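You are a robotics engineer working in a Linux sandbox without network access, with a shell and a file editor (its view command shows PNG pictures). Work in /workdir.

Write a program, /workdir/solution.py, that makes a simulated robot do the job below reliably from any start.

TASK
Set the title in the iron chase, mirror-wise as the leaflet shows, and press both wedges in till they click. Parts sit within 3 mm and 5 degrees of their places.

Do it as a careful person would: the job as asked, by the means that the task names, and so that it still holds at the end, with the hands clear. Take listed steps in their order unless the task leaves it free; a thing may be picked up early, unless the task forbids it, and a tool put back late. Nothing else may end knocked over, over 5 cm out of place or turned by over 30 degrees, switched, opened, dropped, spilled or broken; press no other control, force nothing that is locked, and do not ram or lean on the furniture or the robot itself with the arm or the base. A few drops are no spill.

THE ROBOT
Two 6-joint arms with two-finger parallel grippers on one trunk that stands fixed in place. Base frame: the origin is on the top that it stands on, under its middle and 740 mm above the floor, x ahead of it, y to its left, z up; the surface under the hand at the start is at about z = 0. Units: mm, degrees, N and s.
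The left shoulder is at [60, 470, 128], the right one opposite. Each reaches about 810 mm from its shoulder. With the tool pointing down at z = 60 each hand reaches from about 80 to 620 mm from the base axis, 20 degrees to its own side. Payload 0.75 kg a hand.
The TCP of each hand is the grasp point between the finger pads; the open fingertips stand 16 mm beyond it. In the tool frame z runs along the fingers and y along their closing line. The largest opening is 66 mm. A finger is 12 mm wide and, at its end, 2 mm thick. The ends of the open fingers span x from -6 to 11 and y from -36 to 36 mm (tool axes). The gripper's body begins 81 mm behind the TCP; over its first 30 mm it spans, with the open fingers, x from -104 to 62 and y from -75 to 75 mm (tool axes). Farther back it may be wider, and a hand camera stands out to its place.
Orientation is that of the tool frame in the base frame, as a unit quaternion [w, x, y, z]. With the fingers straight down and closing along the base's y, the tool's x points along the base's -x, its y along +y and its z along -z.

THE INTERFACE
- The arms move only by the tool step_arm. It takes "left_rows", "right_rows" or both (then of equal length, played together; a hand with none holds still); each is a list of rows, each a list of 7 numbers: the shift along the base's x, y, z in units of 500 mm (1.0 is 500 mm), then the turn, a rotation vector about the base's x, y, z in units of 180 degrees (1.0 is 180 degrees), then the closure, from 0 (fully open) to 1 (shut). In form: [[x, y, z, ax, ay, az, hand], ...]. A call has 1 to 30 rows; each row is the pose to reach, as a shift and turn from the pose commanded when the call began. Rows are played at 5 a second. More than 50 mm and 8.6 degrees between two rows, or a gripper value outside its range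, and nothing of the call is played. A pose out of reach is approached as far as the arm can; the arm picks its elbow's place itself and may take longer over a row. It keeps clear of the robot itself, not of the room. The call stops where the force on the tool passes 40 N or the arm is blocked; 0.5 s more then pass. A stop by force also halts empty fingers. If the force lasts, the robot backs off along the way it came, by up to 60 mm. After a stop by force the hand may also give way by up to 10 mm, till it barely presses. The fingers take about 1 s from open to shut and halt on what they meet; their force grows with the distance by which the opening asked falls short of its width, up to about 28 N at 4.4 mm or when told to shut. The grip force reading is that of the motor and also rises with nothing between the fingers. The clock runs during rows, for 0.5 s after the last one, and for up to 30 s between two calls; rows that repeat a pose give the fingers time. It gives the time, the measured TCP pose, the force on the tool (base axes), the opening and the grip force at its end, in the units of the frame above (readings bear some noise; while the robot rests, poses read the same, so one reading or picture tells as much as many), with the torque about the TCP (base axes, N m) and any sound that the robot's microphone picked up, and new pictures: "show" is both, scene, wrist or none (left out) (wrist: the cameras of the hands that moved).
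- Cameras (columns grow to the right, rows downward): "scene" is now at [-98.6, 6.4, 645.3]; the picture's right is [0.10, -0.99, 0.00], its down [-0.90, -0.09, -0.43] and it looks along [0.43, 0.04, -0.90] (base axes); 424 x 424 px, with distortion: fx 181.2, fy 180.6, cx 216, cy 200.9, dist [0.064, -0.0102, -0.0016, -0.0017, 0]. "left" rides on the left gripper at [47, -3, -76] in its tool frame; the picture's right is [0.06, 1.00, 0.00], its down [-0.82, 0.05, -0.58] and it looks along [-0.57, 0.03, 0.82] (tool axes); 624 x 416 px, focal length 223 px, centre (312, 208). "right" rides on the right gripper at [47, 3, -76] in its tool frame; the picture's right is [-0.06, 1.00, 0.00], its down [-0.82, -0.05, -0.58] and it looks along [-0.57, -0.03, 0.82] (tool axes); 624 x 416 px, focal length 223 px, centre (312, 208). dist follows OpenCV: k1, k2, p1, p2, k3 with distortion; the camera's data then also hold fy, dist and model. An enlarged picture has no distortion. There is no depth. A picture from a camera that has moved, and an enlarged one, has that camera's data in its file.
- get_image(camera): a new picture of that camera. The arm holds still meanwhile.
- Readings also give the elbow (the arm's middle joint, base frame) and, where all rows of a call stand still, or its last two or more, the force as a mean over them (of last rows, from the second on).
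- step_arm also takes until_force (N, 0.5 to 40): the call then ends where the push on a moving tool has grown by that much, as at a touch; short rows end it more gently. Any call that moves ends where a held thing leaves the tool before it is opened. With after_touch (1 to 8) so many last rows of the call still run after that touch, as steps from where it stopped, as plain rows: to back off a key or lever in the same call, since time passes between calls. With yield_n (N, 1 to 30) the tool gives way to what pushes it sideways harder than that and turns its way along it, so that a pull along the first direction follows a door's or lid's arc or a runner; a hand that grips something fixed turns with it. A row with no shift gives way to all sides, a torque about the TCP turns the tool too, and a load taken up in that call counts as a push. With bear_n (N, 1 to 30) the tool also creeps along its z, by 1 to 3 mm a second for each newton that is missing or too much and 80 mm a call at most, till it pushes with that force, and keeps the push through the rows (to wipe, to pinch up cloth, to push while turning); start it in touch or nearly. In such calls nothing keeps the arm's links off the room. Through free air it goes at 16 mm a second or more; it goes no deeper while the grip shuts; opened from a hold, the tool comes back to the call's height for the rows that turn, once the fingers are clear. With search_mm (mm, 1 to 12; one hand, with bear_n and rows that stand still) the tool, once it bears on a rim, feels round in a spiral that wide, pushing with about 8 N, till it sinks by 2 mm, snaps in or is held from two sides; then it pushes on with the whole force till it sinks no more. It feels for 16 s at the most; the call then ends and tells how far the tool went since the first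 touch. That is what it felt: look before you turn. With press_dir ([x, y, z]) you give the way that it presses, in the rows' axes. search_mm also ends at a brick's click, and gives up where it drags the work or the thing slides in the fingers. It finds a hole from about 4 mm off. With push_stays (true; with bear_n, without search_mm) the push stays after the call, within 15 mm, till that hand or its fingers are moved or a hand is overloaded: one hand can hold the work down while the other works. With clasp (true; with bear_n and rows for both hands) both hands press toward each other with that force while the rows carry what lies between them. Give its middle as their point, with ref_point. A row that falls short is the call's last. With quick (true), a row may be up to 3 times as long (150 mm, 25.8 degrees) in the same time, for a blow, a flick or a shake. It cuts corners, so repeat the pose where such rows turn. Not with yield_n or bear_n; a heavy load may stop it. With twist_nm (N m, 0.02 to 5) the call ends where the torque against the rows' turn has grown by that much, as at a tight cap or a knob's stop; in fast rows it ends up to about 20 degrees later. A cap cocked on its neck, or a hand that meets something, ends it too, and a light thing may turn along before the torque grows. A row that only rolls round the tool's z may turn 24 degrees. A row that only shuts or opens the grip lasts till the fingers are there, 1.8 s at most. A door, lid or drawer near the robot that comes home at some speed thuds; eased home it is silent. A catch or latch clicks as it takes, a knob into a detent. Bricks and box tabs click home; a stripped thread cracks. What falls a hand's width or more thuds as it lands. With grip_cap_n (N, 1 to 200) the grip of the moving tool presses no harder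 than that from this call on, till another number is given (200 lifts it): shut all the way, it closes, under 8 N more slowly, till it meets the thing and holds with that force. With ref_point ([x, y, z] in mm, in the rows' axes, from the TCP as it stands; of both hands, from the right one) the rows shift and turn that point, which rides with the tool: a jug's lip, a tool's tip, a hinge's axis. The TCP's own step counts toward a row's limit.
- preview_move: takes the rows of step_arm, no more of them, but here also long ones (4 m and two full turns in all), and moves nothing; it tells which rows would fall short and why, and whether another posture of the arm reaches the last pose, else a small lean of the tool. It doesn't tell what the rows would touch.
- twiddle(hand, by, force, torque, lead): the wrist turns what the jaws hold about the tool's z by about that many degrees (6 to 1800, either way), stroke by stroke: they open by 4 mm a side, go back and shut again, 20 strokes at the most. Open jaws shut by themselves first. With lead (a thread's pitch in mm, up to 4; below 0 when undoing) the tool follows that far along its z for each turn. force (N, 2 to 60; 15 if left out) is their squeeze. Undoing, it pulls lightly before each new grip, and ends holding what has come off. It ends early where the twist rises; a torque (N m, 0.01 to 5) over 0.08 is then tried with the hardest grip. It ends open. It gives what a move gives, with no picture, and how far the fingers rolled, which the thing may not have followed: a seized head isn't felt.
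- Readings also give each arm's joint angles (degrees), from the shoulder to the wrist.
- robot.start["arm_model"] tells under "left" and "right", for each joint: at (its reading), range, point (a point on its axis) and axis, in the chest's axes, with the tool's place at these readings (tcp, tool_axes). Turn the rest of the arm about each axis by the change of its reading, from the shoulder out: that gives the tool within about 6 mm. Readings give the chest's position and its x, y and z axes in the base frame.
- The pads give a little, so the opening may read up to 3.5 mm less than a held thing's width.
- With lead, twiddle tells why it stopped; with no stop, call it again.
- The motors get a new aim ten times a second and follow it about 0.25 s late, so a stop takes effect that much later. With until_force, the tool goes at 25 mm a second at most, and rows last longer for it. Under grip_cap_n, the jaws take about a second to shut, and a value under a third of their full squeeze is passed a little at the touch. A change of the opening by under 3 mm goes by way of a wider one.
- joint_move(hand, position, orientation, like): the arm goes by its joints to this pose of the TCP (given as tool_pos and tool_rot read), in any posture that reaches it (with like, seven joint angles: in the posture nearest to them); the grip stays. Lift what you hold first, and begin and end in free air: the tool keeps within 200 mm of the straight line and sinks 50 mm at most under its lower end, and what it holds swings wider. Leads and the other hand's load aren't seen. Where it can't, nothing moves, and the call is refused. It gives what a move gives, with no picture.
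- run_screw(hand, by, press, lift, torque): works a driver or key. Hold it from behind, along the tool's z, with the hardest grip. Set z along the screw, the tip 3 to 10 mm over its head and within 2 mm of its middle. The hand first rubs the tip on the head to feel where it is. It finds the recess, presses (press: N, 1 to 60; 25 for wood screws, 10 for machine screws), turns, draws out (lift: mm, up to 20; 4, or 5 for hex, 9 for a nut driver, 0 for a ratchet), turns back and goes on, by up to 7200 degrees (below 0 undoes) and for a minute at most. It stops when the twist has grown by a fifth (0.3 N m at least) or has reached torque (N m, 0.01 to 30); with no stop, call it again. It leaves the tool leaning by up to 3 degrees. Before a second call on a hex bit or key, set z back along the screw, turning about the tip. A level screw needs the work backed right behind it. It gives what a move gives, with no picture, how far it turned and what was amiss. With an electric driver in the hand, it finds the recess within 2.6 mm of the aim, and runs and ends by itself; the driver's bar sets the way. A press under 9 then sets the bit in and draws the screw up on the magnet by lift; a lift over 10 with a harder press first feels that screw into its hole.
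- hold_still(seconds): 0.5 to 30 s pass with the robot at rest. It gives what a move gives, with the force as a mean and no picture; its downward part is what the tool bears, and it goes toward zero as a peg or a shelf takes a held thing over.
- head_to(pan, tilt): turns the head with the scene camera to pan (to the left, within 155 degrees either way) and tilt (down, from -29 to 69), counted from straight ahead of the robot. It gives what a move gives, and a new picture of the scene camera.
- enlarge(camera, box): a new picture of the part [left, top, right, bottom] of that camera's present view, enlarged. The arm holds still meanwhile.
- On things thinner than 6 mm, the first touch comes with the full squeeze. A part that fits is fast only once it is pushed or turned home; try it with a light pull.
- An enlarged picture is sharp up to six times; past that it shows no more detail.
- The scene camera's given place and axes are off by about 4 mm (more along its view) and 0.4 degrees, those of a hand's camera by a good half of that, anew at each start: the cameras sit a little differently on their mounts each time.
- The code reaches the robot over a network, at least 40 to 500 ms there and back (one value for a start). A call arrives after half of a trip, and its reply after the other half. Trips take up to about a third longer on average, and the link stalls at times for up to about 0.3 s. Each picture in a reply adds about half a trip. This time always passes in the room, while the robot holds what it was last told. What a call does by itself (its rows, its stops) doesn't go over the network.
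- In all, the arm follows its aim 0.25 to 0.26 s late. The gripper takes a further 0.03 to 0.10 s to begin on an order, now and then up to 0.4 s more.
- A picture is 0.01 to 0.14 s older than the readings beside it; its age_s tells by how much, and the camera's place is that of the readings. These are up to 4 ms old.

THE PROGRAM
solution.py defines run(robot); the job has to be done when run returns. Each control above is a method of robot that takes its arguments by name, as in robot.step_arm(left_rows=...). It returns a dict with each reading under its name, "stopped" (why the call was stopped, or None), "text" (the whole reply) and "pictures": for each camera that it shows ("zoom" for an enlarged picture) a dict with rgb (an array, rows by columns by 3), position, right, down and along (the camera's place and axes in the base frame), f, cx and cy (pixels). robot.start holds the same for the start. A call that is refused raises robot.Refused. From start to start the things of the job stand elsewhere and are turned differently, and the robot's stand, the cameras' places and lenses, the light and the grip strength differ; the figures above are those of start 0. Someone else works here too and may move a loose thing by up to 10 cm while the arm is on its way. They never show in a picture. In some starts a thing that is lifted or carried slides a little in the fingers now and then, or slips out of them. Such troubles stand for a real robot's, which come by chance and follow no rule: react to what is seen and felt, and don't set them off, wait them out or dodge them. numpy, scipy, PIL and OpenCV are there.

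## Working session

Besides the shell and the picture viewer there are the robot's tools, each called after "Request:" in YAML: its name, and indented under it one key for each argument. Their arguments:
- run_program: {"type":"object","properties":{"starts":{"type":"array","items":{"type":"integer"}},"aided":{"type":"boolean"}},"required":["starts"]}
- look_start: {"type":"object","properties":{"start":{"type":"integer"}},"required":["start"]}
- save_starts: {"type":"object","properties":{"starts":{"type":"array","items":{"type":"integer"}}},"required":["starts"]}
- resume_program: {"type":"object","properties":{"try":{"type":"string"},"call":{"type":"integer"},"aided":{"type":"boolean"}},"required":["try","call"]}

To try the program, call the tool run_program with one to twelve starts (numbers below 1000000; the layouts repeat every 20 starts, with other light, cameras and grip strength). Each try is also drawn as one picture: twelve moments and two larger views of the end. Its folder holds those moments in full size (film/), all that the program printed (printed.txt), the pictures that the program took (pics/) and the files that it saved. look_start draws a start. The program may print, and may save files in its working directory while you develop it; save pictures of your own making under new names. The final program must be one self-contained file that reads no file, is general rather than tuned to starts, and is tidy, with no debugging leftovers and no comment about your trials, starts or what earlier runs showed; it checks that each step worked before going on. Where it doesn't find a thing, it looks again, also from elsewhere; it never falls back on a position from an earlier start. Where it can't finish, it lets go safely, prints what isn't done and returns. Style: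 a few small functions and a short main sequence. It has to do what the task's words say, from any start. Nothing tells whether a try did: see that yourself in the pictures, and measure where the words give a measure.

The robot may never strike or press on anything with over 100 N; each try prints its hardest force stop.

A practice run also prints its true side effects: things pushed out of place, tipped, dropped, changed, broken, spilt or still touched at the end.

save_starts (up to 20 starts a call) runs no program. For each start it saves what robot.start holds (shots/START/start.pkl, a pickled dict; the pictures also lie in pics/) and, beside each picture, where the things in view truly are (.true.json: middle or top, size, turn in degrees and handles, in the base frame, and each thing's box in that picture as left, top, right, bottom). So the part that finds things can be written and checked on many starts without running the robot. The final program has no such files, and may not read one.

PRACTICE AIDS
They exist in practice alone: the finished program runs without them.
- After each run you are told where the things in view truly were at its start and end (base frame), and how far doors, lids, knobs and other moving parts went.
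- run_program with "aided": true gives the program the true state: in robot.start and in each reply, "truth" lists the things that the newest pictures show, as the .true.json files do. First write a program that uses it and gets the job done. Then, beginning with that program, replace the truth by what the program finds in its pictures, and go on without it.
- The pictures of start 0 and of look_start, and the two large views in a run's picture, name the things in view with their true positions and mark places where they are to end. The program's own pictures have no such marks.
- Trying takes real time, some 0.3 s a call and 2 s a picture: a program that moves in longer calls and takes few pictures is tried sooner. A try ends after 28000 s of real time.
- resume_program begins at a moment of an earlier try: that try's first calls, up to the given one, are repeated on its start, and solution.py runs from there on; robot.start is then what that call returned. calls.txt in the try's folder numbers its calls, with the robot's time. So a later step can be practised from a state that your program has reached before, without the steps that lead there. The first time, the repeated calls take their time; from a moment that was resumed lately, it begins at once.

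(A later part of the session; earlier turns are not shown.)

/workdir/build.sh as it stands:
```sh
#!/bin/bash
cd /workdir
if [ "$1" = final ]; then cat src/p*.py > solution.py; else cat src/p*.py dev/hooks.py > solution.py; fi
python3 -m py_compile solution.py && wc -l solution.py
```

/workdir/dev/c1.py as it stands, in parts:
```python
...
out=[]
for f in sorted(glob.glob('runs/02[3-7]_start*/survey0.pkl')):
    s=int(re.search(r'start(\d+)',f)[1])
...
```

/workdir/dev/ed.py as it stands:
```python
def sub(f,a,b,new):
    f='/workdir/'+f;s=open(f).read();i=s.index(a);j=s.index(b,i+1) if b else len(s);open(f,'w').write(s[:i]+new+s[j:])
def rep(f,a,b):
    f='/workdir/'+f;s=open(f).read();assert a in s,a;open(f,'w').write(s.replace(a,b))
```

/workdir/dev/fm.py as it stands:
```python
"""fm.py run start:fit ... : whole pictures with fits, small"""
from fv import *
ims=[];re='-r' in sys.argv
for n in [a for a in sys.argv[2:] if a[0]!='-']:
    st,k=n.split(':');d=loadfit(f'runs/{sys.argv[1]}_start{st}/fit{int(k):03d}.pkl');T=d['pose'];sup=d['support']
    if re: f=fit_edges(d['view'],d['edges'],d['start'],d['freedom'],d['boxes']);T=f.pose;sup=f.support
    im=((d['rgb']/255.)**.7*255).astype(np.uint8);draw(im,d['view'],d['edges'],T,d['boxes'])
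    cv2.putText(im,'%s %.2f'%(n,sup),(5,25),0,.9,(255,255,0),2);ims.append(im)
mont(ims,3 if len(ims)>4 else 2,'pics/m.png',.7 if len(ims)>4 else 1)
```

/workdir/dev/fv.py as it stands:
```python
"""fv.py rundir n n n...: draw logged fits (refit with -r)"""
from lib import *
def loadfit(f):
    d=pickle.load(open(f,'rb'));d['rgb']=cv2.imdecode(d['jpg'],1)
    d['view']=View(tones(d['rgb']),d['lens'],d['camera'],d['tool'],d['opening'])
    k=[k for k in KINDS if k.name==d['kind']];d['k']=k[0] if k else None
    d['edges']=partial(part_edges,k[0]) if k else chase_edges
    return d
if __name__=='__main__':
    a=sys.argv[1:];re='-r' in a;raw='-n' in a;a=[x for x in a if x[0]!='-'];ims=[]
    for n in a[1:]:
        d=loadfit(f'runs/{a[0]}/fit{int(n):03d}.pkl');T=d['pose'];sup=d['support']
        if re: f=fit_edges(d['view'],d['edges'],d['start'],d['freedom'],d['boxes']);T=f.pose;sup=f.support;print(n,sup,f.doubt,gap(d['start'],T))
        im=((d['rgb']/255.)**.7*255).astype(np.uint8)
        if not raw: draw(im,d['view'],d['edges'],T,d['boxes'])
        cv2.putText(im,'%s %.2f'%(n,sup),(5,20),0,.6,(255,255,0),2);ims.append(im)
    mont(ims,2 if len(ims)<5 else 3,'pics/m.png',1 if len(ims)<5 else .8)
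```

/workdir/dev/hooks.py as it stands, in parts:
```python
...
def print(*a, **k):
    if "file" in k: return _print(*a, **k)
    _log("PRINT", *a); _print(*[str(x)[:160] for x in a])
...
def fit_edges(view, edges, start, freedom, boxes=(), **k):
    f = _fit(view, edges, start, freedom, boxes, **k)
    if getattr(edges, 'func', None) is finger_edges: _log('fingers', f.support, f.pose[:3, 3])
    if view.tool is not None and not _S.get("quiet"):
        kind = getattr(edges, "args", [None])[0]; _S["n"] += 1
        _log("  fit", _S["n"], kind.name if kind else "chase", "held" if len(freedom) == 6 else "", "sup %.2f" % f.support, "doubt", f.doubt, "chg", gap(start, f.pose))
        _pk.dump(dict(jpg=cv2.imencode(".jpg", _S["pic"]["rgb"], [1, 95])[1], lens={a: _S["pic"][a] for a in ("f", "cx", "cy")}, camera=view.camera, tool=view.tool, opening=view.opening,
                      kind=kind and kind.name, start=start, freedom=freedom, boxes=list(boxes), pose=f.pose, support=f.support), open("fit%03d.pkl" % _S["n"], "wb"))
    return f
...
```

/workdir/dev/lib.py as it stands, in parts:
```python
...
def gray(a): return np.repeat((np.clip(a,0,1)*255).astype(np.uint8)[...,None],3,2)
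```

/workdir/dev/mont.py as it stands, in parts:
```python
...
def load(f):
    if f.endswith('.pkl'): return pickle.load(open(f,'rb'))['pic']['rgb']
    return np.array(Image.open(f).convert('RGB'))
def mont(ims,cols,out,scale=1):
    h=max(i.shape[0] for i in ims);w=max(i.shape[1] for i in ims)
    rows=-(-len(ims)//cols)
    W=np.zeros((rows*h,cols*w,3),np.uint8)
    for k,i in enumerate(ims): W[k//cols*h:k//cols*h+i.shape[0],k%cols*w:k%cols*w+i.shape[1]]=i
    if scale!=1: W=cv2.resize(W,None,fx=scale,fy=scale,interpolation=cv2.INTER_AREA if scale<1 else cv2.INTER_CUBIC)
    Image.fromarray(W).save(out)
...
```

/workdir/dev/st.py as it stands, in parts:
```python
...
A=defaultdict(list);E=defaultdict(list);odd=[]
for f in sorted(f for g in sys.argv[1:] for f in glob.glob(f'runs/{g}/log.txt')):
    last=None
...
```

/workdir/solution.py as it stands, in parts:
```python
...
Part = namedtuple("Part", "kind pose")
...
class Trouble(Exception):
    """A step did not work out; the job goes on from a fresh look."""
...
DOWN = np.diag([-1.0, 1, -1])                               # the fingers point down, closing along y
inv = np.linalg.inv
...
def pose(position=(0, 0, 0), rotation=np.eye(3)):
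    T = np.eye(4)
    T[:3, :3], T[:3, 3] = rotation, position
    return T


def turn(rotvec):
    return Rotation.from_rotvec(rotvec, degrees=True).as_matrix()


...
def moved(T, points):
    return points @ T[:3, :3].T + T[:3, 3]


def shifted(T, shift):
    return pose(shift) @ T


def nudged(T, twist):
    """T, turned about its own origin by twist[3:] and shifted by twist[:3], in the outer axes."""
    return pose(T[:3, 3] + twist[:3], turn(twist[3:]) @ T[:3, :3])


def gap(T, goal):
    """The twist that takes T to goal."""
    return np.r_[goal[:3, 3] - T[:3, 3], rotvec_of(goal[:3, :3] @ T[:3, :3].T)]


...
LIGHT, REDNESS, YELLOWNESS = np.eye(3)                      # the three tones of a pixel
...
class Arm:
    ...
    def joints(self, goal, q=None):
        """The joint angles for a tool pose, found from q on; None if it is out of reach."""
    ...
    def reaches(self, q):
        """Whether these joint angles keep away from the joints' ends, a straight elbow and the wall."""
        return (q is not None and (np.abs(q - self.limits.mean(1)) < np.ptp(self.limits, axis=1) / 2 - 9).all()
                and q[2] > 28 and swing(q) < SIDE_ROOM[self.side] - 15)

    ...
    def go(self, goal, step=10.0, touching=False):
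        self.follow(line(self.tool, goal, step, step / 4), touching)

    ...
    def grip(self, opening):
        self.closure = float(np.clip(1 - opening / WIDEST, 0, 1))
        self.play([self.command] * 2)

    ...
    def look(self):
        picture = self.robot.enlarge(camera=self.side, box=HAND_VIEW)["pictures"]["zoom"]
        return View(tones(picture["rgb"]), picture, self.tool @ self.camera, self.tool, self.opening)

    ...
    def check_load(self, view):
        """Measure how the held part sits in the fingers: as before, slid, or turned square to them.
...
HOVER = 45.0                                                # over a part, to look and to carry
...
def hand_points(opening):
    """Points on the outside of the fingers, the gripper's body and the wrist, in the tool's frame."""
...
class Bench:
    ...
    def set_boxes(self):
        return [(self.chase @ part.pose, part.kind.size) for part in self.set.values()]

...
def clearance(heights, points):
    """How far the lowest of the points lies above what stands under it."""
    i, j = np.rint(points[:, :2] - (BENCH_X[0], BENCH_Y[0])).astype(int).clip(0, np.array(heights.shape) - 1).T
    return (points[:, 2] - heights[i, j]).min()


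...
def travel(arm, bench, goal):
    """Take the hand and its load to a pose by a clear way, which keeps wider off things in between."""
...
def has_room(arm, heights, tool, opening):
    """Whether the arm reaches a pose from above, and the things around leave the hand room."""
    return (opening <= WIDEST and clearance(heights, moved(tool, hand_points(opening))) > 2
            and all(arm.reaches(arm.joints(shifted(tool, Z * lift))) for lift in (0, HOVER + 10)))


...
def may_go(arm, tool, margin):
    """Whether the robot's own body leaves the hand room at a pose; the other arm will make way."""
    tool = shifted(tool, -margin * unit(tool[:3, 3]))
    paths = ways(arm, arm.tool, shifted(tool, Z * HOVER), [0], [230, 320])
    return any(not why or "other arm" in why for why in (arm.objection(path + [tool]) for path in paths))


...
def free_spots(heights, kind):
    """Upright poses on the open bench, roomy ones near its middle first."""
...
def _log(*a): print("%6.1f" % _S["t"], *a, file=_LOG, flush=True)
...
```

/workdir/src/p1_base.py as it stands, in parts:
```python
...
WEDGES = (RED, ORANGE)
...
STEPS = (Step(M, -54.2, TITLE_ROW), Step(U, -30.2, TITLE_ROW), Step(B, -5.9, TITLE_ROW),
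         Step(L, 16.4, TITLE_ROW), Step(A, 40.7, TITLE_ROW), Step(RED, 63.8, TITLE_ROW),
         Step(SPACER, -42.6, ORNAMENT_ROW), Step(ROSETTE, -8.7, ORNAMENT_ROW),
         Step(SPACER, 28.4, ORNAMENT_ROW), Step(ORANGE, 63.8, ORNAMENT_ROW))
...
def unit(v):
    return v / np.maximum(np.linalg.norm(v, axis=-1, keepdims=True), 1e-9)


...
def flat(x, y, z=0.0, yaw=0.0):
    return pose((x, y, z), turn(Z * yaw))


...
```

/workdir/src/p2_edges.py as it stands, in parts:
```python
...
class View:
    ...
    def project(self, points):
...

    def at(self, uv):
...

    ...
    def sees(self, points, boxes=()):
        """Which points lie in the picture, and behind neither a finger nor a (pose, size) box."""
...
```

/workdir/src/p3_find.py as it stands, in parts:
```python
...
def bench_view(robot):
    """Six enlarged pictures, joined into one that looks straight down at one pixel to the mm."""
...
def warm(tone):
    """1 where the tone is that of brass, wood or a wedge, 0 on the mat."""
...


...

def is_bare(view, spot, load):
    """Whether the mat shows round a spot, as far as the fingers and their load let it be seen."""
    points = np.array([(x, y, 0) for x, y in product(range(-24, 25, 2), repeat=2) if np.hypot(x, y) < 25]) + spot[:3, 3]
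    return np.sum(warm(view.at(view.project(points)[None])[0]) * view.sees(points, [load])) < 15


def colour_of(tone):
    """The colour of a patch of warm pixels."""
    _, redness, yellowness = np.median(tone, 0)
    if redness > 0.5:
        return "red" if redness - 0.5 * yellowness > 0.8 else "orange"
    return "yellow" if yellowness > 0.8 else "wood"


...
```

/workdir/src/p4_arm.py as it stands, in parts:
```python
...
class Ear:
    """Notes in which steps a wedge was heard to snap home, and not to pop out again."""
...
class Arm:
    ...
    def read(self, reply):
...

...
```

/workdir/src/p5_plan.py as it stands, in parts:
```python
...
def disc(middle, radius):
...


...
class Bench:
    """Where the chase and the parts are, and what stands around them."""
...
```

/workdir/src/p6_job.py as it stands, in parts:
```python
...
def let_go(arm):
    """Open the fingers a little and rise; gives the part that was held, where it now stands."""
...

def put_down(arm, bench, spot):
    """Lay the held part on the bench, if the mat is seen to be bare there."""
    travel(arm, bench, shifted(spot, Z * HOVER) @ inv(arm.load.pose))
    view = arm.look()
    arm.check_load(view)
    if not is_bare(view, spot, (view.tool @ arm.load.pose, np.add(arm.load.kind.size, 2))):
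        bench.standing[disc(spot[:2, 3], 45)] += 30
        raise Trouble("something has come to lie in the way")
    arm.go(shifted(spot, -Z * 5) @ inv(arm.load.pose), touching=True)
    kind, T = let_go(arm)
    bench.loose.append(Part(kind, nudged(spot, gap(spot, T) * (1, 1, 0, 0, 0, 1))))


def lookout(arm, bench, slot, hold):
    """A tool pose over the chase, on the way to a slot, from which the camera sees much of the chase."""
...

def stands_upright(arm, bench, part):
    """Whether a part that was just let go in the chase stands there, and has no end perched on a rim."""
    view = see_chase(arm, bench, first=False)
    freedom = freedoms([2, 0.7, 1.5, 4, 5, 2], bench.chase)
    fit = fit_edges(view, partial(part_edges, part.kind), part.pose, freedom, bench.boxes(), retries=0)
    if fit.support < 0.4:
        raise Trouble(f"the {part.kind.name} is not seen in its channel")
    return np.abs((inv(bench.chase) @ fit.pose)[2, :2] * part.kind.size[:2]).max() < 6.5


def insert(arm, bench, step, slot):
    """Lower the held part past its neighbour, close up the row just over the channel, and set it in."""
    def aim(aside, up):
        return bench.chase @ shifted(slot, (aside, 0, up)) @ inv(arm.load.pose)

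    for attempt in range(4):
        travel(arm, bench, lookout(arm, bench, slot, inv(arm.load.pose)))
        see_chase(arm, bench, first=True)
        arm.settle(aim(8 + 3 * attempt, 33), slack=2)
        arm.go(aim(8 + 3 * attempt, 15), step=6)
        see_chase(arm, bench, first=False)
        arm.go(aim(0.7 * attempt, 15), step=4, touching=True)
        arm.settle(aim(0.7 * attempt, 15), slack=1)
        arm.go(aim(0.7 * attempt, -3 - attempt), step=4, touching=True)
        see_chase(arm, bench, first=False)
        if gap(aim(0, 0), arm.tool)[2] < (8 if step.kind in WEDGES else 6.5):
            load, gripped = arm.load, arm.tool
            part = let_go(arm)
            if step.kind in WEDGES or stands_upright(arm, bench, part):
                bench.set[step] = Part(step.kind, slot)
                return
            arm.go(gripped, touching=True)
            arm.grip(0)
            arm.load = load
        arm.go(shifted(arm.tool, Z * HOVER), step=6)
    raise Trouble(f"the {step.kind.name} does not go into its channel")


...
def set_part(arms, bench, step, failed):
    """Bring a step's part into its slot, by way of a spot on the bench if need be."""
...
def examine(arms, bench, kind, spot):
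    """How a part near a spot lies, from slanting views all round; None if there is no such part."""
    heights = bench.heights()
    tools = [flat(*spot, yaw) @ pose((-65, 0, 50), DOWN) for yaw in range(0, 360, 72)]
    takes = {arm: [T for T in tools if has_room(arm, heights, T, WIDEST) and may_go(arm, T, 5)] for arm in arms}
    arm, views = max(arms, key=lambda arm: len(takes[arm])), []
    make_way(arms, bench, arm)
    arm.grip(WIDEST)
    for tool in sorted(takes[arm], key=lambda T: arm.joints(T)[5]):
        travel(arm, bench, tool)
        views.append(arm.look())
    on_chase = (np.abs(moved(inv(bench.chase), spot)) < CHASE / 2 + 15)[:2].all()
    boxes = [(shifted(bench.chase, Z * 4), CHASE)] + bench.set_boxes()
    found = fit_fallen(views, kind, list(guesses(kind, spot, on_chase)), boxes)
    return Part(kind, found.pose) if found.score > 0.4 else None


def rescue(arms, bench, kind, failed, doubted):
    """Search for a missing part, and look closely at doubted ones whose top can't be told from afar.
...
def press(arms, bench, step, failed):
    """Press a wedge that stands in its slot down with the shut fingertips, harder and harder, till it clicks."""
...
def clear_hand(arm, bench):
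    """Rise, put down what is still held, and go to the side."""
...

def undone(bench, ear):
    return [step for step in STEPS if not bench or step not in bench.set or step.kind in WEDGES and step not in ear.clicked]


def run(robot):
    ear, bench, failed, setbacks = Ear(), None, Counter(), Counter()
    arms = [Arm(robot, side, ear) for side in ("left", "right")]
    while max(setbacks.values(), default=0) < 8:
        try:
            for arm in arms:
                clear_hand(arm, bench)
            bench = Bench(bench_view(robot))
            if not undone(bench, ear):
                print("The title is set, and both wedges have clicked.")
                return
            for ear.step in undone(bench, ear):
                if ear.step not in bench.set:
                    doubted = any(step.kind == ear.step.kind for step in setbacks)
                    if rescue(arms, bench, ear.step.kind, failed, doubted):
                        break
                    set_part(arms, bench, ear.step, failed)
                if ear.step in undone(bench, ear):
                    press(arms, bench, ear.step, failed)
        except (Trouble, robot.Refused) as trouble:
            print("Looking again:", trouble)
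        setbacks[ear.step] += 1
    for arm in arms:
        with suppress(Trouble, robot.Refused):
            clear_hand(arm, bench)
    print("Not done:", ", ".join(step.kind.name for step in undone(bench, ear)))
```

```bash
cd /workdir; cat > /tmp/e.py <<'EOF'
exec(open('dev/ed.py').read())
rep('src/p6_job.py','''    arm, views = max(arms, key=lambda arm: len(takes[arm])), []
    make_way''','''    arm, views = max(arms, key=lambda arm: len(takes[arm])), []
    if len(takes[arm]) < 2:
        return None
    make_way''')
sub('src/p6_job.py','def undone(',None,'''def undone(bench, ear):
    return [step for step in STEPS if not bench or step not in bench.set or step.kind in WEDGES and step not in ear.clicked]


def work(arms, bench, ear, failed, setbacks):
    """Do the steps that are left, in their order, until a fresh look at the bench is due."""
    for step in undone(bench, ear):
        ear.step = step
        if any(wedge.y == step.y for wedge in ear.clicked):
            continue                                        # that row is locked
        if step not in bench.set:
            if rescue(arms, bench, step.kind, failed, doubted=step in setbacks):
                return
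            set_part(arms, bench, step, failed)
        if step in undone(bench, ear):
            press(arms, bench, step, failed)


def run(robot):
    ear, bench, failed, setbacks = Ear(), None, Counter(), Counter()
    arms = [Arm(robot, side, ear) for side in ("left", "right")]
    while max(setbacks.values(), default=0) < 8:
        try:
            for arm in arms:
                clear_hand(arm, bench)
            bench = Bench(bench_view(robot))
            if not undone(bench, ear):
                print("The title is set, and both wedges have clicked.")
                return
            work(arms, bench, ear, failed, setbacks)
        except (Trouble, robot.Refused) as trouble:
            print("Looking again:", trouble)
        setbacks[ear.step] += 1
    for arm in arms:
        with suppress(Trouble, robot.Refused):
            clear_hand(arm, bench)
    print("Not done:", ", ".join(step.kind.name for step in undone(bench, ear)))
''')
EOF
python3 /tmp/e.py; ./build.sh
cat > dev/b8.py <<'EOF'
"""is_bare on logged put-down views"""
from fv import *
import re as _re
for run in sorted(glob.glob('runs/02[3-7]_start*')):
    if not os.path.exists(run+'/log.txt'): continue
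    L=open(run+'/log.txt').read().split('\n');spot=None;picked=False
    for i,l in enumerate(L):
        if ' CHOOSE ' in l:
            m=_re.search(r'\[([^\]]*)\]\)$',l.replace('array(','').replace('])','])').replace('))',')'))
            spot=None if 'direct' in l else np.array([float(x) for x in _re.findall(r'\[([^\]]*)\]',l)[-1].replace(',',' ').split()]);picked=False
        elif ' PICK ' in l: picked=True
        elif picked and spot is not None and ' fit ' in l and 'held' in l:
            n=int(l.split()[2]);d=loadfit(f'{run}/fit{n:03d}.pkl');v=d['view']
            S=flat(*spot,10);load=(d['pose'],np.add(d['k'].size,2))
            points = np.array([(x, y, 0) for x, y in product(range(-24, 25, 2), repeat=2) if np.hypot(x, y) < 25]) + S[:3, 3]
            w=warm(v.at(v.project(points)[None])[0]);s=v.sees(points,[load])
            print(run[5:],n,d['kind'],'sup %.2f'%d['support'],'warm %.1f'%(w*s).sum(),'seen',s.sum(),len(s),'BARE' if is_bare(v,S,load) else 'NOT')
            spot=None
EOF
python3 dev/b8.py > /tmp/b8.txt; wc -l /tmp/b8.txt; awk '{print $(NF-4)}' /tmp/b8.txt | sort -n | awk '{printf "%s ",$1}'; echo; grep NOT /tmp/b8.txt
```

```text
1494 solution.py
33 /tmp/b8.txt
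0.0 0.0 0.0 0.0 0.0 0.0 0.0 0.0 0.0 0.0 0.0 0.0 0.0 0.0 0.0 0.0 0.0 0.0 0.0 0.0 0.0 0.0 0.0 0.0 0.1 0.2 0.2 0.3 0.6 0.7 1.5 19.6 19.9 
024_start19 77 letter A sup 0.97 warm 19.6 seen 93 489 NOT
027_start51 68 rosette sup 0.95 warm 19.9 seen 218 489 NOT
```

```bash
cd /workdir; python3 dev/fm.py 024 19:77; cp pics/m.png pics/m1.png; python3 dev/fm.py 027 51:68; python3 -c "
import cv2,numpy as np
a=cv2.imread('pics/m1.png');b=cv2.imread('pics/m.png');print(a.shape,b.shape)
h=min(a.shape[0],b.shape[0]);cv2.imwrite('pics/m.png',np.hstack([a[:h,:a.shape[1]//2 if a.shape[1]>1000 else None],b[:h,:b.shape[1]//2 if b.shape[1]>1000 else None]]))"; cat /tmp/b8.txt | awk '{print $(NF-2)}' | sort -n | tr '\n' ' '; grep -n -B6 -A8 "fit 77 " runs/024_start19/log.txt | cut -c1-170
```

```text
(416, 1248, 3) (416, 1248, 3)
0 1 4 7 9 14 18 18 50 51 76 81 93 98 111 119 134 136 137 137 137 139 143 147 155 162 164 168 170 170 218 286 385 269- 424.6   move left n 1 to [261.2  36.5  27.8] miss [ 1.5  1.   0.6  0.1 -0.1  0.3]  trim [0.02, -0.04] w 40.2
270- 425.9   move left n 1 to [261.2  36.5  27.8] miss [-0.6  0.9 -0.   0.2 -0.1 -0.2]  trim [0.05, -0.04] w 40.2
271- 429.4   move left n 5 to [261.2  36.5  72.8] miss [-0.9  0.4 -2.7  0.1  0.1 -0.3]  trim [0.0, -0.14] w 26.4
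272- 429.4   fit 76 letter A held sup 0.80 doubt [0.1 0.1 0.4] chg [-0.1  0.4  0.1  0.  -0.3 -0.1]
273- 429.4 PICK call 250 cpu 1.3 ('held', array([ 0.2,  0.4, -0.2, -0.1, -0.3,  0.1]), 'err', array([ 0.2, -0.2,  0.7, -1.3,  0.1,  0.2]))
274- 434.7   move left n 17 to [199.6  17.2  72.3] miss [-0.2  2.1 -2.2  0.5 -0.1  0.4]  trim [-0.01, -0.23] w 26.4
275: 434.7   fit 77 letter A held sup 0.97 doubt [0.1 0.2 0.5] chg [-0.2 -0.3 -1.4 -0.2  0.   0.1]
276- 437.2   move left n 5 to [199.8  17.5  23.7] miss [ 0.4 -0.7  4.  -0.   0.   0. ] touch trim [-0.01, -0.23] w 26.4
277- 441.2   move left n 4 to [200.5  15.7  62.7] miss [-0.4  0.7  0.3  0.2 -0.   0.1]  trim [0.01, -0.24] w 35.2
278- 441.2 CHOOSE call 255 cpu 1.3 ('letter A', 'left', 0, 0, 'margin', 8, array([200.4,  19.3]), 'direct')
279- 449.4   move left n 18 to [202.9  19.3  72.5] miss [-2.7 -1.6  1.3 -0.2  0.1 -0.6]  trim [0.02, -0.19] w 43.6
280- 449.4   fit 78 letter A  sup 0.87 doubt [0.2 0.1 0.7] chg [ 0.3  0.5 -2.8  0.3  0.2  0.3]
281- 451.5   move left n 3 to [203.7  18.7  49.3] miss [-2.2 -2.3  0.2 -0.5 -0.  -0.3]  trim [0.03, -0.19] w 43.6
282- 452.7   move left n 1 to [203.7  18.7  49.3] miss [-0.8  0.1  0.1  0.2 -0.  -0. ]  trim [0.03, -0.19] w 43.6
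283- 454.4   move left n 3 to [203.7  18.7  27.3] miss [-0.4 -1.2  1.4 -0.2  0.  -0.3]  trim [0.05, -0.14] w 43.6
```

View /workdir/pics/m.png

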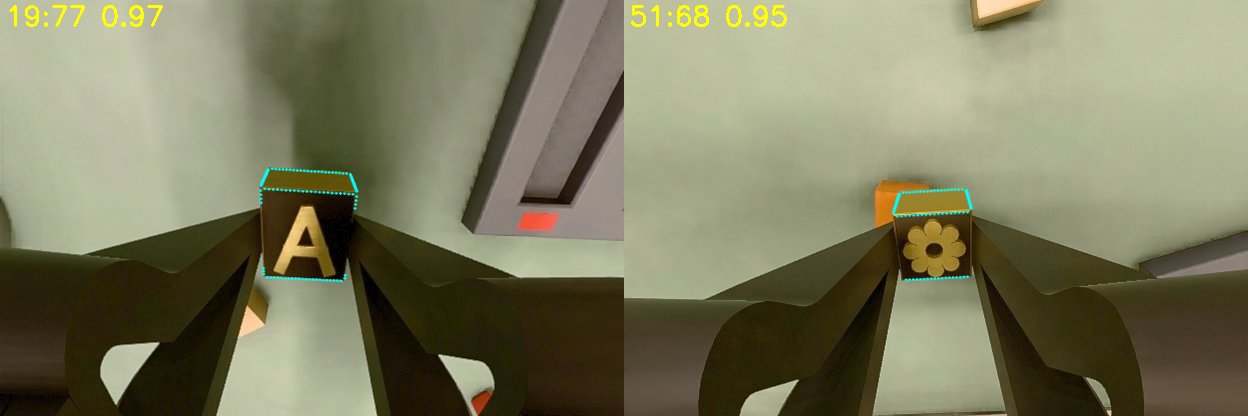

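```bash
cd /workdir; cat > dev/b9.py <<'EOF'
from fv import *
d=loadfit('runs/024_start19/fit077.pkl');v=d['view'];S=flat(200,20,10);load=(d['pose'],np.add(d['k'].size,2))
points = np.array([(x, y, 0) for x, y in product(range(-24, 25, 2), repeat=2) if np.hypot(x, y) < 25]) + S[:3, 3]
t=v.at(v.project(points)[None])[0];w=warm(t);s=v.sees(points,[load])
im=d['rgb'].copy()
for (u,vv),a,b in zip(v.project(points),w,s):
    if b: cv2.circle(im,(int(u),int(vv)),1,(255,0,0) if a>.3 else (0,0,255),-1)
print(t[(w>.3)&s][:10])
mont([im,gray(warm(v.tone))],2,'pics/m.png',1)
EOF
python3 dev/b9.py
```

```text
[[-1.17 -0.05  0.46]
 [-1.17 -0.05  0.47]
 [-1.17 -0.05  0.46]
 [-1.21 -0.06  0.46]
 [-1.18 -0.05  0.47]
 [-1.19 -0.05  0.48]
 [-1.24 -0.06  0.47]
 [-1.26 -0.06  0.48]
 [-1.21 -0.06  0.5 ]
 [-1.34 -0.07  0.55]]
```

View /workdir/pics/m.png

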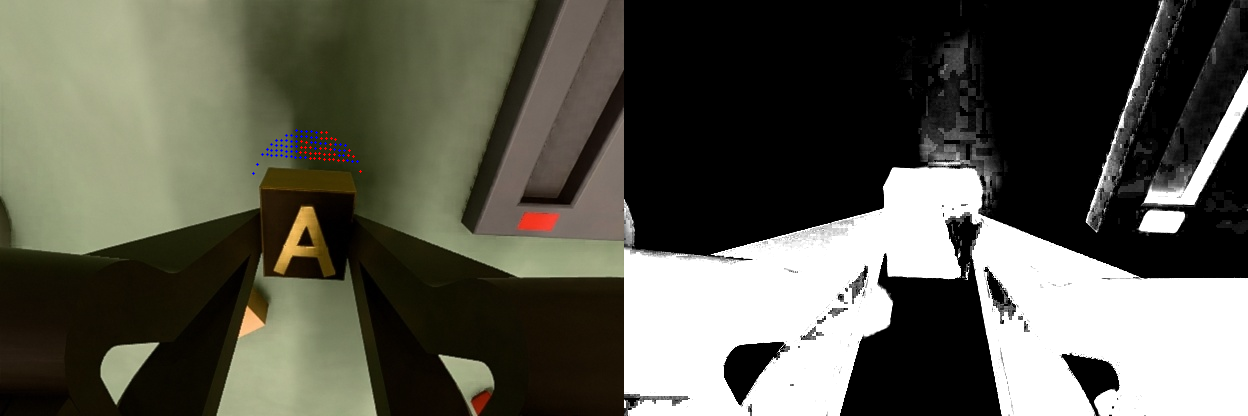

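```bash
cd /workdir; cat > dev/b10.py <<'EOF'
from fv import *
from collections import defaultdict
R=defaultdict(list)
for run in sorted(glob.glob('runs/02[47]_start*')):
    for l in open(run+'/log.txt'):
        if ' fit ' in l and 'held' not in l and 'chase' not in l:
            n=int(l.split()[2]);d=loadfit(f'{run}/fit{n:03d}.pkl');v=d['view']
            if d['support']<.75 or len(d['freedom'])!=12 or d['tool'][2,3]<55: continue
            points = np.array([(x, y, 0) for x, y in product(range(-24, 25, 2), repeat=2) if np.hypot(x, y) < 25])
            c=d['pose'][:3,3]*(1,1,0)
            P=points+c;t=v.at(v.project(P)[None])[0];s=v.sees(P)
            Q=points+c+unit(d['tool'][:3,0]*(1,1,0))*62;t2=v.at(v.project(Q)[None])[0];s2=v.sees(Q)
            R[d['kind']].append([((t[:,1]>k)*s).sum() for k in (.08,.12,.16)]+[((t2[:,1]>k)*s2).sum() for k in (.08,.12,.16)])
for k,r in R.items():
    r=np.array(r);print(k,len(r),'on part min',r[:,:3].min(0),'beside: 50/80%',np.percentile(r[:,3:],[50,80],axis=0).ravel())
EOF
python3 dev/b10.py
```

```text
letter M 21 on part min [324 317 285] beside: 50/80% [0. 0. 0. 0. 0. 0.]
letter U 34 on part min [250 245 235] beside: 50/80% [ 0.   0.   0.  39.4 37.8  4.8]
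letter B 23 on part min [262 247 176] beside: 50/80% [0. 0. 0. 0. 0. 0.]
letter L 23 on part min [239 228 209] beside: 50/80% [0. 0. 0. 5. 2. 0.]
letter A 26 on part min [301 288 277] beside: 50/80% [0. 0. 0. 0. 0. 0.]
red wedge 48 on part min [225 212 205] beside: 50/80% [0. 0. 0. 0. 0. 0.]
spacer 28 on part min [320 309 309] beside: 50/80% [0. 0. 0. 0. 0. 0.]
rosette 14 on part min [187 174 165] beside: 50/80% [0. 0. 0. 0. 0. 0.]
orange wedge 19 on part min [173 166 164] beside: 50/80% [0. 0. 0. 0. 0. 0.]
```

```bash
cd /workdir; cat > /tmp/e.py <<'EOF'
exec(open('dev/ed.py').read())
sub('src/p3_find.py','def is_bare','def colour_of','''def is_bare(view, spot, load):
    """Whether the mat shows round a spot, as far as the fingers and their load let it be seen."""
    points = spot + [(x, y, 0) for x, y in product(range(-28, 29, 2), repeat=2) if np.hypot(x, y) < 29]
    return np.sum((view.at(view.project(points)[None])[0] @ REDNESS > 0.15) & view.sees(points, [load])) < 25


''')
sub('src/p6_job.py','def put_down','def stands_upright','''def lookout(arm, bench, tool, aside):
    """A pose over a tool pose, and as far toward aside as there is room."""
    heights = bench.heights()
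    for share in (1, 0.7, 0.4, 0):
        over = shifted(tool, Z * HOVER + share * aside)
        if arm.reaches(arm.joints(over)) and clearance(heights, moved(over, hand_points(arm.opening))) > 15:
            break
    return over


def chase_lookout(arm, bench, slot, hold):
    """A tool pose on the way to a slot from which the camera sees much of the chase."""
    facing = np.sign((slot @ hold)[0, 0])
    return lookout(arm, bench, bench.chase @ slot @ hold, bench.chase[:3, 0] * facing * max(40 - facing * slot[0, 3], 0))


def put_down(arm, bench, spot):
    """Lay the held part on the bench, if the mat is seen to be bare there."""
    tool = spot @ inv(arm.load.pose)
    travel(arm, bench, lookout(arm, bench, tool, -40 * tool[:3, 0] * (1, 1, 0)))
    view = arm.look()
    arm.check_load(view)
    if not is_bare(view, spot[:3, 3] * (1, 1, 0), (view.tool @ arm.load.pose, np.add(arm.load.kind.size, 2))):
        bench.standing[disc(spot[:2, 3], 50)] += 30
        raise Trouble("something has come to lie in the way")
    arm.go(shifted(spot, Z * 30) @ inv(arm.load.pose))
    arm.go(shifted(spot, -Z * 5) @ inv(arm.load.pose), touching=True)
    kind, T = let_go(arm)
    bench.loose.append(Part(kind, nudged(spot, gap(spot, T) * (1, 1, 0, 0, 0, 1))))


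''')
s=open('src/p6_job.py').read()
s=s.replace('travel(arm, bench, lookout(arm, bench, slot,','travel(arm, bench, chase_lookout(arm, bench, slot,')
open('src/p6_job.py','w').write(s)
EOF
python3 /tmp/e.py; grep -n "lookout" src/p6_job.py
cat > dev/exp_inject.py <<'EOF'

# ---- practice only: let parts fall on purpose, to exercise the recovery ----
_pick0 = pick; _DROPS = dict(rng=None, done=set())
def pick(bench, part, grip):
    _pick0(bench, part, grip)
    arm = grip.arm; step = arm.ear.step
    if _DROPS["rng"] is None: _DROPS["rng"] = np.random.default_rng(int(abs(arm.robot.start["head pan, tilt"][0] * 1000 + arm.robot.start["head pan, tilt"][1] * 10)) + _SEED)
    rng = _DROPS["rng"]
    if grip.back is not None or step in _DROPS["done"]: return
    _DROPS["done"].add(step)
    if rng.random() > _RATE: return
    h = bench.heights(); spots = list(free_spots(h, part.kind))[::8]; chase = rng.random() < _ON_CHASE
    for _ in range(200):
        if chase:
            p = moved(bench.chase, np.array([rng.uniform(-80, 80), rng.uniform(-50, 50), rng.uniform(55, 70)])); tilt = rng.normal(0, 10)
            if any(np.linalg.norm((T[:3, 3] - p)[:2]) < 25 + s[0] / 2 for T, s in bench.set_boxes()): continue
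        else:
            p = spots[rng.integers(min(len(spots), 80))][:3, 3] + Z * rng.uniform(28, 50); tilt = rng.choice([-1, 1]) * rng.uniform(44, 56)
            if abs(tilt - grip.lean) < 43: continue
        T = pose(p, turn(Z * rng.uniform(0, 360)) @ turn(Y * tilt) @ DOWN) @ pose(-arm.load.pose[:3, 3])
        if has_room(arm, h, T, 45) and may_go(arm, T, 10): break
    else: return
    travel(arm, bench, T); _log("DROP", part.kind.name, "chase" if chase else "mat", p); arm.load = None; arm.grip(55); arm.go(shifted(arm.tool, Z * 30))
    raise Trouble("dropped on purpose: " + part.kind.name)
_SEED, _RATE, _ON_CHASE = 0, 0.45, 0.3
EOF
./build.sh; cat dev/exp_inject.py >> solution.py; python3 -m py_compile solution.py
```

```text
74:def lookout(arm, bench, tool, aside):
84:def chase_lookout(arm, bench, slot, hold):
87:    return lookout(arm, bench, bench.chase @ slot @ hold, bench.chase[:3, 0] * facing * max(40 - facing * slot[0, 3], 0))
93:    travel(arm, bench, lookout(arm, bench, tool, -40 * tool[:3, 0] * (1, 1, 0)))
121:        travel(arm, bench, chase_lookout(arm, bench, slot, inv(arm.load.pose)))
218:    travel(arm, bench, chase_lookout(arm, bench, slot, hold_of(grip)))
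1501 solution.py
```

Request:
run_program:
  starts: [2,7]
  aided: true

```text
start 2: the program ran to its end; ended at 2155 s after 1392 calls; force stops 0; side effects: none; picture: runs/028_start2/film.png
truly, at the start (base frame, mm): iron chase middle [232.0, 26.0, 9.0], turned -145.0 degrees; letter m type middle [151.0, -213.0, 12.0], turned -4.0 degrees; letter u type middle [218.0, 200.0, 12.0], turned 114.0 degrees; letter b type middle [380.0, 132.0, 12.0], turned -20.0 degrees; letter l type middle [286.0, 169.0, 12.0], turned 37.0 degrees; letter a type middle [380.0, -8.0, 12.0], turned 104.0 degrees; rosette type middle [299.0, -202.0, 12.0], turned -41.0 degrees; wooden spacer middle [247.0, 337.0, 10.0], turned -44.0 degrees; wooden spacer middle [278.0, -131.0, 10.0], turned -51.0 degrees; red wedge middle [337.0, -102.0, 11.0], turned -59.0 degrees; orange wedge middle [308.0, 269.0, 11.0], turned 102.0 degrees; title leaflet middle [482.0, 0.0, 147.0], turned -90.0 degrees; green handle middle [375.0, -325.0, 45.0], turned -90.0 degrees; red handle middle [305.0, -325.0, 45.0], turned -90.0 degrees; blue handle middle [235.0, -325.0, 45.0], turned -90.0 degrees; white handle middle [335.0, -390.0, 45.0], turned -90.0 degrees
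truly, at the end (base frame, mm): iron chase middle [232.0, 26.0, 9.0], turned -145.0 degrees; letter m type middle [293.0, 40.0, 20.0], turned -145.0 degrees; letter u type middle [271.0, 24.0, 20.0], turned -145.0 degrees; letter b type middle [251.0, 10.0, 20.0], turned -145.0 degrees; letter l type middle [233.0, -3.0, 20.0], turned -145.0 degrees; letter a type middle [213.0, -17.0, 20.0], turned -145.0 degrees; rosette type middle [223.0, 54.0, 20.0], turned -55.0 degrees; wooden spacer middle [254.0, 75.0, 18.0], turned 35.0 degrees; wooden spacer middle [193.0, 34.0, 18.0], turned 35.0 degrees; red wedge middle [194.0, -30.0, 19.0], turned -145.0 degrees; orange wedge middle [164.0, 13.0, 19.0], turned -145.0 degrees; yellow handle middle [235.0, -390.0, 45.0], turned -90.0 degrees; white handle middle [335.0, -390.0, 45.0], turned -90.0 degrees; red handle middle [305.0, -325.0, 45.0], turned -90.0 degrees; blue handle middle [235.0, -325.0, 45.0], turned -90.0 degrees; ferrule middle [225.0, -460.0, 7.0], turned -90.0 degrees
Looking again: dropped on purpose: letter U
Looking again: the letter U is not where it was
Looking again: dropped on purpose: letter L
Looking again: no clear way for the right arm
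Looking again: the letter L is not seen in the fingers
Looking again: the right arm was stopped
Looking again: dropped on purpose: rosette
Looking again: the right arm was stopped
Looking again: dropped on purpose: spacer
The title is set, and both wedges have clicked.
VERDICT ok, worst 2.1 mm

start 7: the program ran to its end; ended at 1692 s after 1224 calls; force stops 0; side effects: none; picture: runs/028_start7/film.png
truly, at the start (base frame, mm): iron chase middle [288.0, 99.0, 9.0], turned -93.0 degrees; letter m type middle [321.0, -125.0, 12.0], turned -18.0 degrees; letter u type middle [322.0, 324.0, 12.0], turned 169.0 degrees; letter b type middle [176.0, 180.0, 12.0], turned -27.0 degrees; letter l type middle [313.0, 392.0, 12.0], turned -62.0 degrees; letter a type middle [330.0, -30.0, 12.0], turned -24.0 degrees; rosette type middle [161.0, -35.0, 12.0], turned -6.0 degrees; wooden spacer middle [239.0, 277.0, 10.0], turned 119.0 degrees; wooden spacer middle [58.0, -89.0, 10.0], turned -59.0 degrees; red wedge middle [389.0, 98.0, 11.0], turned -121.0 degrees; orange wedge middle [307.0, 247.0, 11.0], turned -21.0 degrees; tool leaflet middle [482.0, -470.0, 147.0], turned -90.0 degrees; iron tool stand middle [310.0, -470.0, 17.0], turned -90.0 degrees; white handle middle [335.0, -290.0, 45.0], turned -90.0 degrees; star head middle [343.0, -670.0, 34.0], turned -90.0 degrees; ferrule middle [225.0, -470.0, 7.0], turned -90.0 degrees
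truly, at the end (base frame, mm): iron chase middle [288.0, 99.0, 9.0], turned -93.0 degrees; letter m type middle [316.0, 155.0, 20.0], turned -93.0 degrees; letter u type middle [314.0, 128.0, 20.0], turned -93.0 degrees; letter b type middle [312.0, 104.0, 20.0], turned -93.0 degrees; letter l type middle [311.0, 82.0, 20.0], turned -93.0 degrees; letter a type middle [310.0, 57.0, 20.0], turned -93.0 degrees; rosette type middle [261.0, 109.0, 20.0], turned -3.0 degrees; wooden spacer middle [263.0, 146.0, 18.0], turned -93.0 degrees; wooden spacer middle [259.0, 72.0, 18.0], turned 87.0 degrees; red wedge middle [309.0, 34.0, 19.0], turned -93.0 degrees; orange wedge middle [257.0, 37.0, 19.0], turned -93.0 degrees; iron tool stand middle [310.0, -470.0, 17.0], turned -90.0 degrees; ferrule middle [225.0, -415.0, 7.0], turned -90.0 degrees; ferrule middle [225.0, -470.0, 7.0], turned -90.0 degrees; tool leaflet middle [482.0, -470.0, 147.0], turned -90.0 degrees; ferrule middle [225.0, -360.0, 7.0], turned -90.0 degrees
Looking again: dropped on purpose: letter U
Looking again: the letter U is not where it was
Looking again: dropped on purpose: letter A
Looking again: dropped on purpose: red wedge
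Looking again: dropped on purpose: spacer
Looking again: dropped on purpose: rosette
Looking again: dropped on purpose: spacer
The title is set, and both wedges have clicked.
VERDICT ok, worst 1.6 mm
```

```bash
cd /workdir; for s in 2 7; do echo == $s; grep -E "DROP|FALLEN|PLAN_RESCUE|PRINT|REPLY|CHOOSE" runs/028_start$s/log.txt | cut -c1-200; done
```

```text
== 2
  11.7 CHOOSE call 11 cpu 1.1 ('letter M', 'right', 180, 0, 'margin', 8, array([ 150.8, -210.4]), 'direct')
  75.7 CHOOSE call 36 cpu 1.3 ('letter U', 'left', 180, 0, 'margin', 8, array([218.7, 203.5]), 'direct')
 116.2 DROP letter U mat [180.  160.   45.4]
 120.2 PRINT Looking again: dropped on purpose: letter U
 180.9 FALLEN 1 letter U views 4 score 0.64 [165.4 152.1  10.8] top [-1.  -0.2 -0. ] true [([241.0, 177.0, 13.0], 90)] cpu 24
 180.9 PLAN_RESCUE call 75 cpu 0.6 ('left', 0, -45, 0, 'world lean 45', 'margin', 8, array([120., -60.]), 'tilt 0')
 223.2 PRINT Looking again: the letter U is not where it was
 290.4 FALLEN 2 letter U views 5 score 0.85 [243.4 180.   11.1] top [-1.  -0.2  0. ] true [([241.0, 177.0, 13.0], 90)] cpu 33
 290.4 PLAN_RESCUE call 103 cpu 0.4 ('left', 180, 45, 0, 'world lean 45', 'margin', 8, array([120., -60.]), 'tilt 0')
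 369.7 CHOOSE call 131 cpu 1.3 ('letter U', 'left', 0, 0, 'margin', 8, array([114.4, -57. ]), 'direct')
 432.3 CHOOSE call 157 cpu 0.6 ('letter B', 'left', 0, -12, 'margin', 8, array([381. , 135.7]), 'direct')
 485.8 CHOOSE call 187 cpu 1.3 ('letter L', 'left', 0, 0, 'margin', 8, array([286.5, 172. ]), 'direct')
 513.1 DROP letter L chase [178.5 -23.7  62.1]
 516.6 PRINT Looking again: dropped on purpose: letter L
 577.2 FALLEN 3 letter L views 5 score 0.58 [222.6 -11.2  25.3] top [ 0.3 -0.4 -0.9] true [([221.0, -13.0, 24.0], 153)] cpu 31
 577.2 PLAN_RESCUE call 222 cpu 0.5 ('left', 90, 135, 0, 'world lean 16', 'margin', 8, array([120., -60.]), 'tilt 90')
 717.8 PRINT Looking again: no clear way for the right arm
 811.8 FALLEN 4 letter L views 4 score 0.81 [115.6 -59.5  15.3] top [-1.  0. -0.] true [([118.0, -62.0, 15.0], 90)] cpu 25
 811.8 PLAN_RESCUE call 287 cpu 0.8 ('left', 90, 90, 0, 'world lean 0', 'margin', 8, array([120., -60.]), 'tilt 90')
 954.9 FALLEN 5 letter L views 4 score 0.85 [120.1 -61.5  15.4] top [ 0.7 -0.7 -0. ] true [([123.0, -64.0, 15.0], 90)] cpu 24
 954.9 PLAN_RESCUE call 330 cpu 1.3 ('right', 90, 45, 0, 'world lean 45', 'margin', 8, array([120., -60.]), 'tilt 0')
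1005.1 PRINT Looking again: the letter L is not seen in the fingers
1007.4 REPLY step_arm stopped in row 1 (right hand): the held thing left the tool; the commanded pose is now the measured one {'stopped in row 1 (right hand)': 'the held thing left the tool; the comma
1008.4 PRINT Looking again: the right arm was stopped
1075.7 FALLEN 6 letter L views 5 score 0.85 [120.4 -72.8  14.2] top [ 0.8 -0.6  0. ] true [([124.0, -73.0, 15.0], 90)] cpu 28
1075.7 PLAN_RESCUE call 367 cpu 1.0 ('right', 270, -45, 0, 'world lean 45', 'margin', 8, array([120., -60.]), 'tilt 0')
1158.8 CHOOSE call 395 cpu 1.3 ('letter L', 'left', 180, 0, 'margin', 8, array([121.3, -53.1]), 'direct')
1221.2 CHOOSE call 420 cpu 0.8 ('letter A', 'left', 180, -12, 'margin', 8, array([381. ,  -4.9]), 'direct')
1264.4 CHOOSE call 444 cpu 1.4 ('red wedge', 'right', 0, 0, 'margin', 8, array([338.6, -99.3]), 'direct')
1308.5 REPLY step_arm None {'heard': 'snap'}
1312.5 CHOOSE call 467 cpu 1.5 ('spacer', 'left', 180, 12, 'margin', 8, array([248.1, 343.1]), 'direct')
1354.8 CHOOSE call 489 cpu 1.8 ('rosette', 'right', 0, 0, 'margin', 8, array([ 299.2, -198.6]), 'direct')
1384.9 DROP rosette chase [154.8   9.1  66.1]
1388.5 PRINT Looking again: dropped on purpose: rosette
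1453.1 FALLEN 7 rosette views 5 score 0.67 [175.1  21.   19.5] top [ 0.8  0.6 -0. ] true [([176.0, 22.0, 19.0], 90)] cpu 31
1453.1 PLAN_RESCUE call 524 cpu 0.6 ('left', 90, 90, 3, 'world lean 2', 'margin', 8, array([120., -60.]), 'tilt 90')
1587.6 REPLY step_arm None {'right hand out of reach, approached as far as the arm can': "row 13 (row 13: the arm would meet the robot's body; short by 4.0 mm and 0.0 degrees)"}
1598.3 FALLEN 8 rosette views 5 score 0.84 [119.2 -54.9  10.2] top [ 0.7 -0.7 -0. ] true [([123.0, -59.0, 11.0], 90)] cpu 27
1598.3 PLAN_RESCUE call 566 cpu 1.4 ('right', 90, 45, 0, 'world lean 46', 'margin', 8, array([120., -60.]), 'tilt 0')
1652.2 REPLY step_arm stopped in row 6 (right hand): the held thing left the tool; the commanded pose is now the measured one {'stopped in row 6 (right hand)': 'the held thing left the tool; the comma
1653.2 PRINT Looking again: the right arm was stopped
1729.1 FALLEN 9 rosette views 5 score 0.82 [117.9 -58.2   9.7] top [ 0.6 -0.8 -0. ] true [([122.0, -59.0, 11.0], 90)] cpu 28
1729.1 PLAN_RESCUE call 601 cpu 1.0 ('right', 270, -45, 0, 'world lean 45', 'margin', 8, array([120., -60.]), 'tilt 0')
1817.8 CHOOSE call 632 cpu 2.3 ('rosette', 'left', 180, 0, 'margin', 8, array([122.3, -55.1]), 'direct')
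1881.0 CHOOSE call 654 cpu 1.5 ('spacer', 'right', 0, 0, 'margin', 8, array([ 278.6, -127.8]), 'direct')
1920.5 DROP spacer mat [ 140.  -100.    46.5]
1924.1 PRINT Looking again: dropped on purpose: spacer
1988.5 FALLEN 10 spacer views 5 score 0.79 [ 115.4 -110.9    9.3] top [-0.  0.  1.] true [([117.0, -116.0, 10.0], 0)] cpu 41
1988.5 CHOOSE call 693 cpu 1.5 ('spacer', 'right', 180, 0, 'margin', 8, array([ 116.4, -113. ]), 'direct')
2072.8 CHOOSE call 720 cpu 1.8 ('orange wedge', 'left', 180, 0, 'margin', 8, array([309.1, 274.3]), 'direct')
2121.5 REPLY step_arm None {'heard': 'snap'}
2138.1 PRINT The title is set, and both wedges have clicked.
2154.9 PRINT VERDICT ok, worst 2.1 mm
== 7
   6.9 CHOOSE call 11 cpu 1.5 ('letter M', 'right', 0, 0, 'margin', 8, array([ 321.9, -123.9]), array([160.,  40.]))
  50.8 CHOOSE call 28 cpu 1.4 ('letter M', 'left', 0, 0, 'margin', 8, array([160.5,  39. ]), 'direct')
  92.2 CHOOSE call 52 cpu 1.1 ('letter U', 'left', 180, 0, 'margin', 8, array([323.9, 331.3]), 'direct')
 114.8 DROP letter U mat [200.  -80.   56.7]
 117.8 PRINT Looking again: dropped on purpose: letter U
 130.1 CHOOSE call 74 cpu 1.8 ('letter U', 'left', 0, 0, 'margin', 8, array([184.2, -86.5]), 'direct')
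 155.8 PRINT Looking again: the letter U is not where it was
 170.7 CHOOSE call 87 cpu 1.3 ('letter U', 'right', 180, -24, 'margin', 8, array([ 195.1, -147.5]), 'direct')
 220.9 CHOOSE call 114 cpu 1.5 ('letter B', 'left', 0, 0, 'margin', 8, array([175.4, 185.8]), 'direct')
 262.4 CHOOSE call 139 cpu 1.1 ('letter L', 'left', 0, 0, 'margin', 8, array([315.1, 400.2]), 'direct')
 295.1 CHOOSE call 162 cpu 1.1 ('letter A', 'left', 0, 0, 'margin', 8, array([331.7, -27.5]), 'direct')
 316.9 DROP letter A mat [140.  100.   55.3]
 320.6 PRINT Looking again: dropped on purpose: letter A
 374.6 FALLEN 1 letter A views 5 score 0.86 [154.4  96.   10.9] top [ 0.9 -0.4 -0. ] true [([154.0, 94.0, 14.0], 90)] cpu 32
 374.6 PLAN_RESCUE call 198 cpu 2.1 ('left', 180, 45, 0, 'world lean 45', 'margin', 8, array([180.,  40.]), 'tilt 0')
 463.1 CHOOSE call 228 cpu 1.4 ('letter A', 'left', 180, 0, 'margin', 8, array([176.4,  40.3]), 'direct')
 516.1 CHOOSE call 252 cpu 1.3 ('red wedge', 'left', 0, -12, 'margin', 8, array([392.6, 102.2]), 'direct')
 546.4 DROP red wedge mat [160.   60.   60.5]
 549.4 PRINT Looking again: dropped on purpose: red wedge
 615.6 FALLEN 2 red wedge views 5 score 0.70 [ 92.2 112.8   5. ] top [-0.9  0.5 -0. ] true [([89.0, 112.0, 8.0], 90)] cpu 33
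 615.6 PLAN_RESCUE call 293 cpu 0.7 ('left', 0, -45, 6, 'world lean 46', 'margin', 8, array([160.,  40.]), 'tilt 0')
 749.4 FALLEN 3 red wedge views 5 score 0.77 [161.3  40.1   8.5] top [-0. -0.  1.] true [([156.0, 41.0, 11.0], 0)] cpu 36
 749.4 CHOOSE call 335 cpu 2.1 ('red wedge', 'left', 0, 0, 'margin', 8, array([154.7,  45.2]), 'direct')
 809.8 REPLY step_arm None {'heard': 'snap'}
 813.8 CHOOSE call 357 cpu 1.6 ('spacer', 'left', 180, 0, 'margin', 8, array([240.3, 284.1]), 'direct')
 840.3 DROP spacer mat [ 160.  -100.    48.5]
 843.8 PRINT Looking again: dropped on purpose: spacer
 890.0 FALLEN 4 spacer views 3 score 0.71 [ 59.5 -90.1  10.9] top [-0. -0.  1.] true [([58.0, -89.0, 10.0], 0)] cpu 24
 941.5 FALLEN 5 spacer views 5 score 0.76 [ 137.3 -130.2   11.2] top [-0. -0.  1.] true [([138.0, -132.0, 10.0], 0)] cpu 36
 941.5 CHOOSE call 403 cpu 1.5 ('spacer', 'left', 180, -12, 'margin', 8, array([ 137.1, -129.8]), 'direct')
1018.1 CHOOSE call 430 cpu 2.0 ('rosette', 'left', 90, 0, 'margin', 8, array([159.7, -32.5]), 'direct')
1043.0 DROP rosette chase [245.2  42.8  62.5]
1046.0 PRINT Looking again: dropped on purpose: rosette
1098.6 FALLEN 6 rosette views 5 score 0.48 [257.4  63.2  22.7] top [ 0.5 -0.1 -0.9] true [([257.0, 62.0, 23.0], 90)] cpu 30
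1098.6 PLAN_RESCUE call 468 cpu 0.5 ('left', 0, -135, 0, 'world lean 17', 'margin', 8, array([180., -20.]), 'tilt 90')
1224.9 FALLEN 7 rosette views 5 score 0.85 [180.1 -19.4  11.6] top [-0. -1.  0.] true [([178.0, -20.0, 11.0], 90)] cpu 29
1224.9 PLAN_RESCUE call 511 cpu 0.7 ('left', 90, 90, 0, 'world lean 1', 'margin', 8, array([180., -20.]), 'tilt 90')
1351.0 FALLEN 8 rosette views 5 score 0.83 [179.7 -23.2   9.4] top [ 0.7 -0.7  0. ] true [([178.0, -23.0, 11.0], 90)] cpu 27
1351.0 PLAN_RESCUE call 551 cpu 0.5 ('right', 90, 45, 0, 'world lean 45', 'margin', 8, array([180., -20.]), 'tilt 0')
1433.4 CHOOSE call 582 cpu 2.6 ('rosette', 'left', 180, 0, 'margin', 8, array([178.3, -17.7]), 'direct')
1487.1 CHOOSE call 606 cpu 1.2 ('spacer', 'left', 180, 0, 'margin', 8, array([ 55.4, -86.5]), 'direct')
1510.5 DROP spacer mat [140.  20.  39.]
1513.6 PRINT Looking again: dropped on purpose: spacer
1572.5 FALLEN 9 spacer views 4 score 0.75 [125.4  -4.1  10.5] top [-0.  0.  1.] true [([126.0, -3.0, 10.0], 0)] cpu 35
1572.5 CHOOSE call 641 cpu 1.8 ('spacer', 'left', 0, 0, 'margin', 8, array([124.3,  -0. ]), 'direct')
1636.2 CHOOSE call 664 cpu 1.6 ('orange wedge', 'left', 180, 0, 'margin', 8, array([309.1, 253.6]), 'direct')
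1666.1 REPLY step_arm None {'heard': 'snap'}
1676.7 PRINT The title is set, and both wedges have clicked.
1692.3 PRINT VERDICT ok, worst 1.6 mm
```

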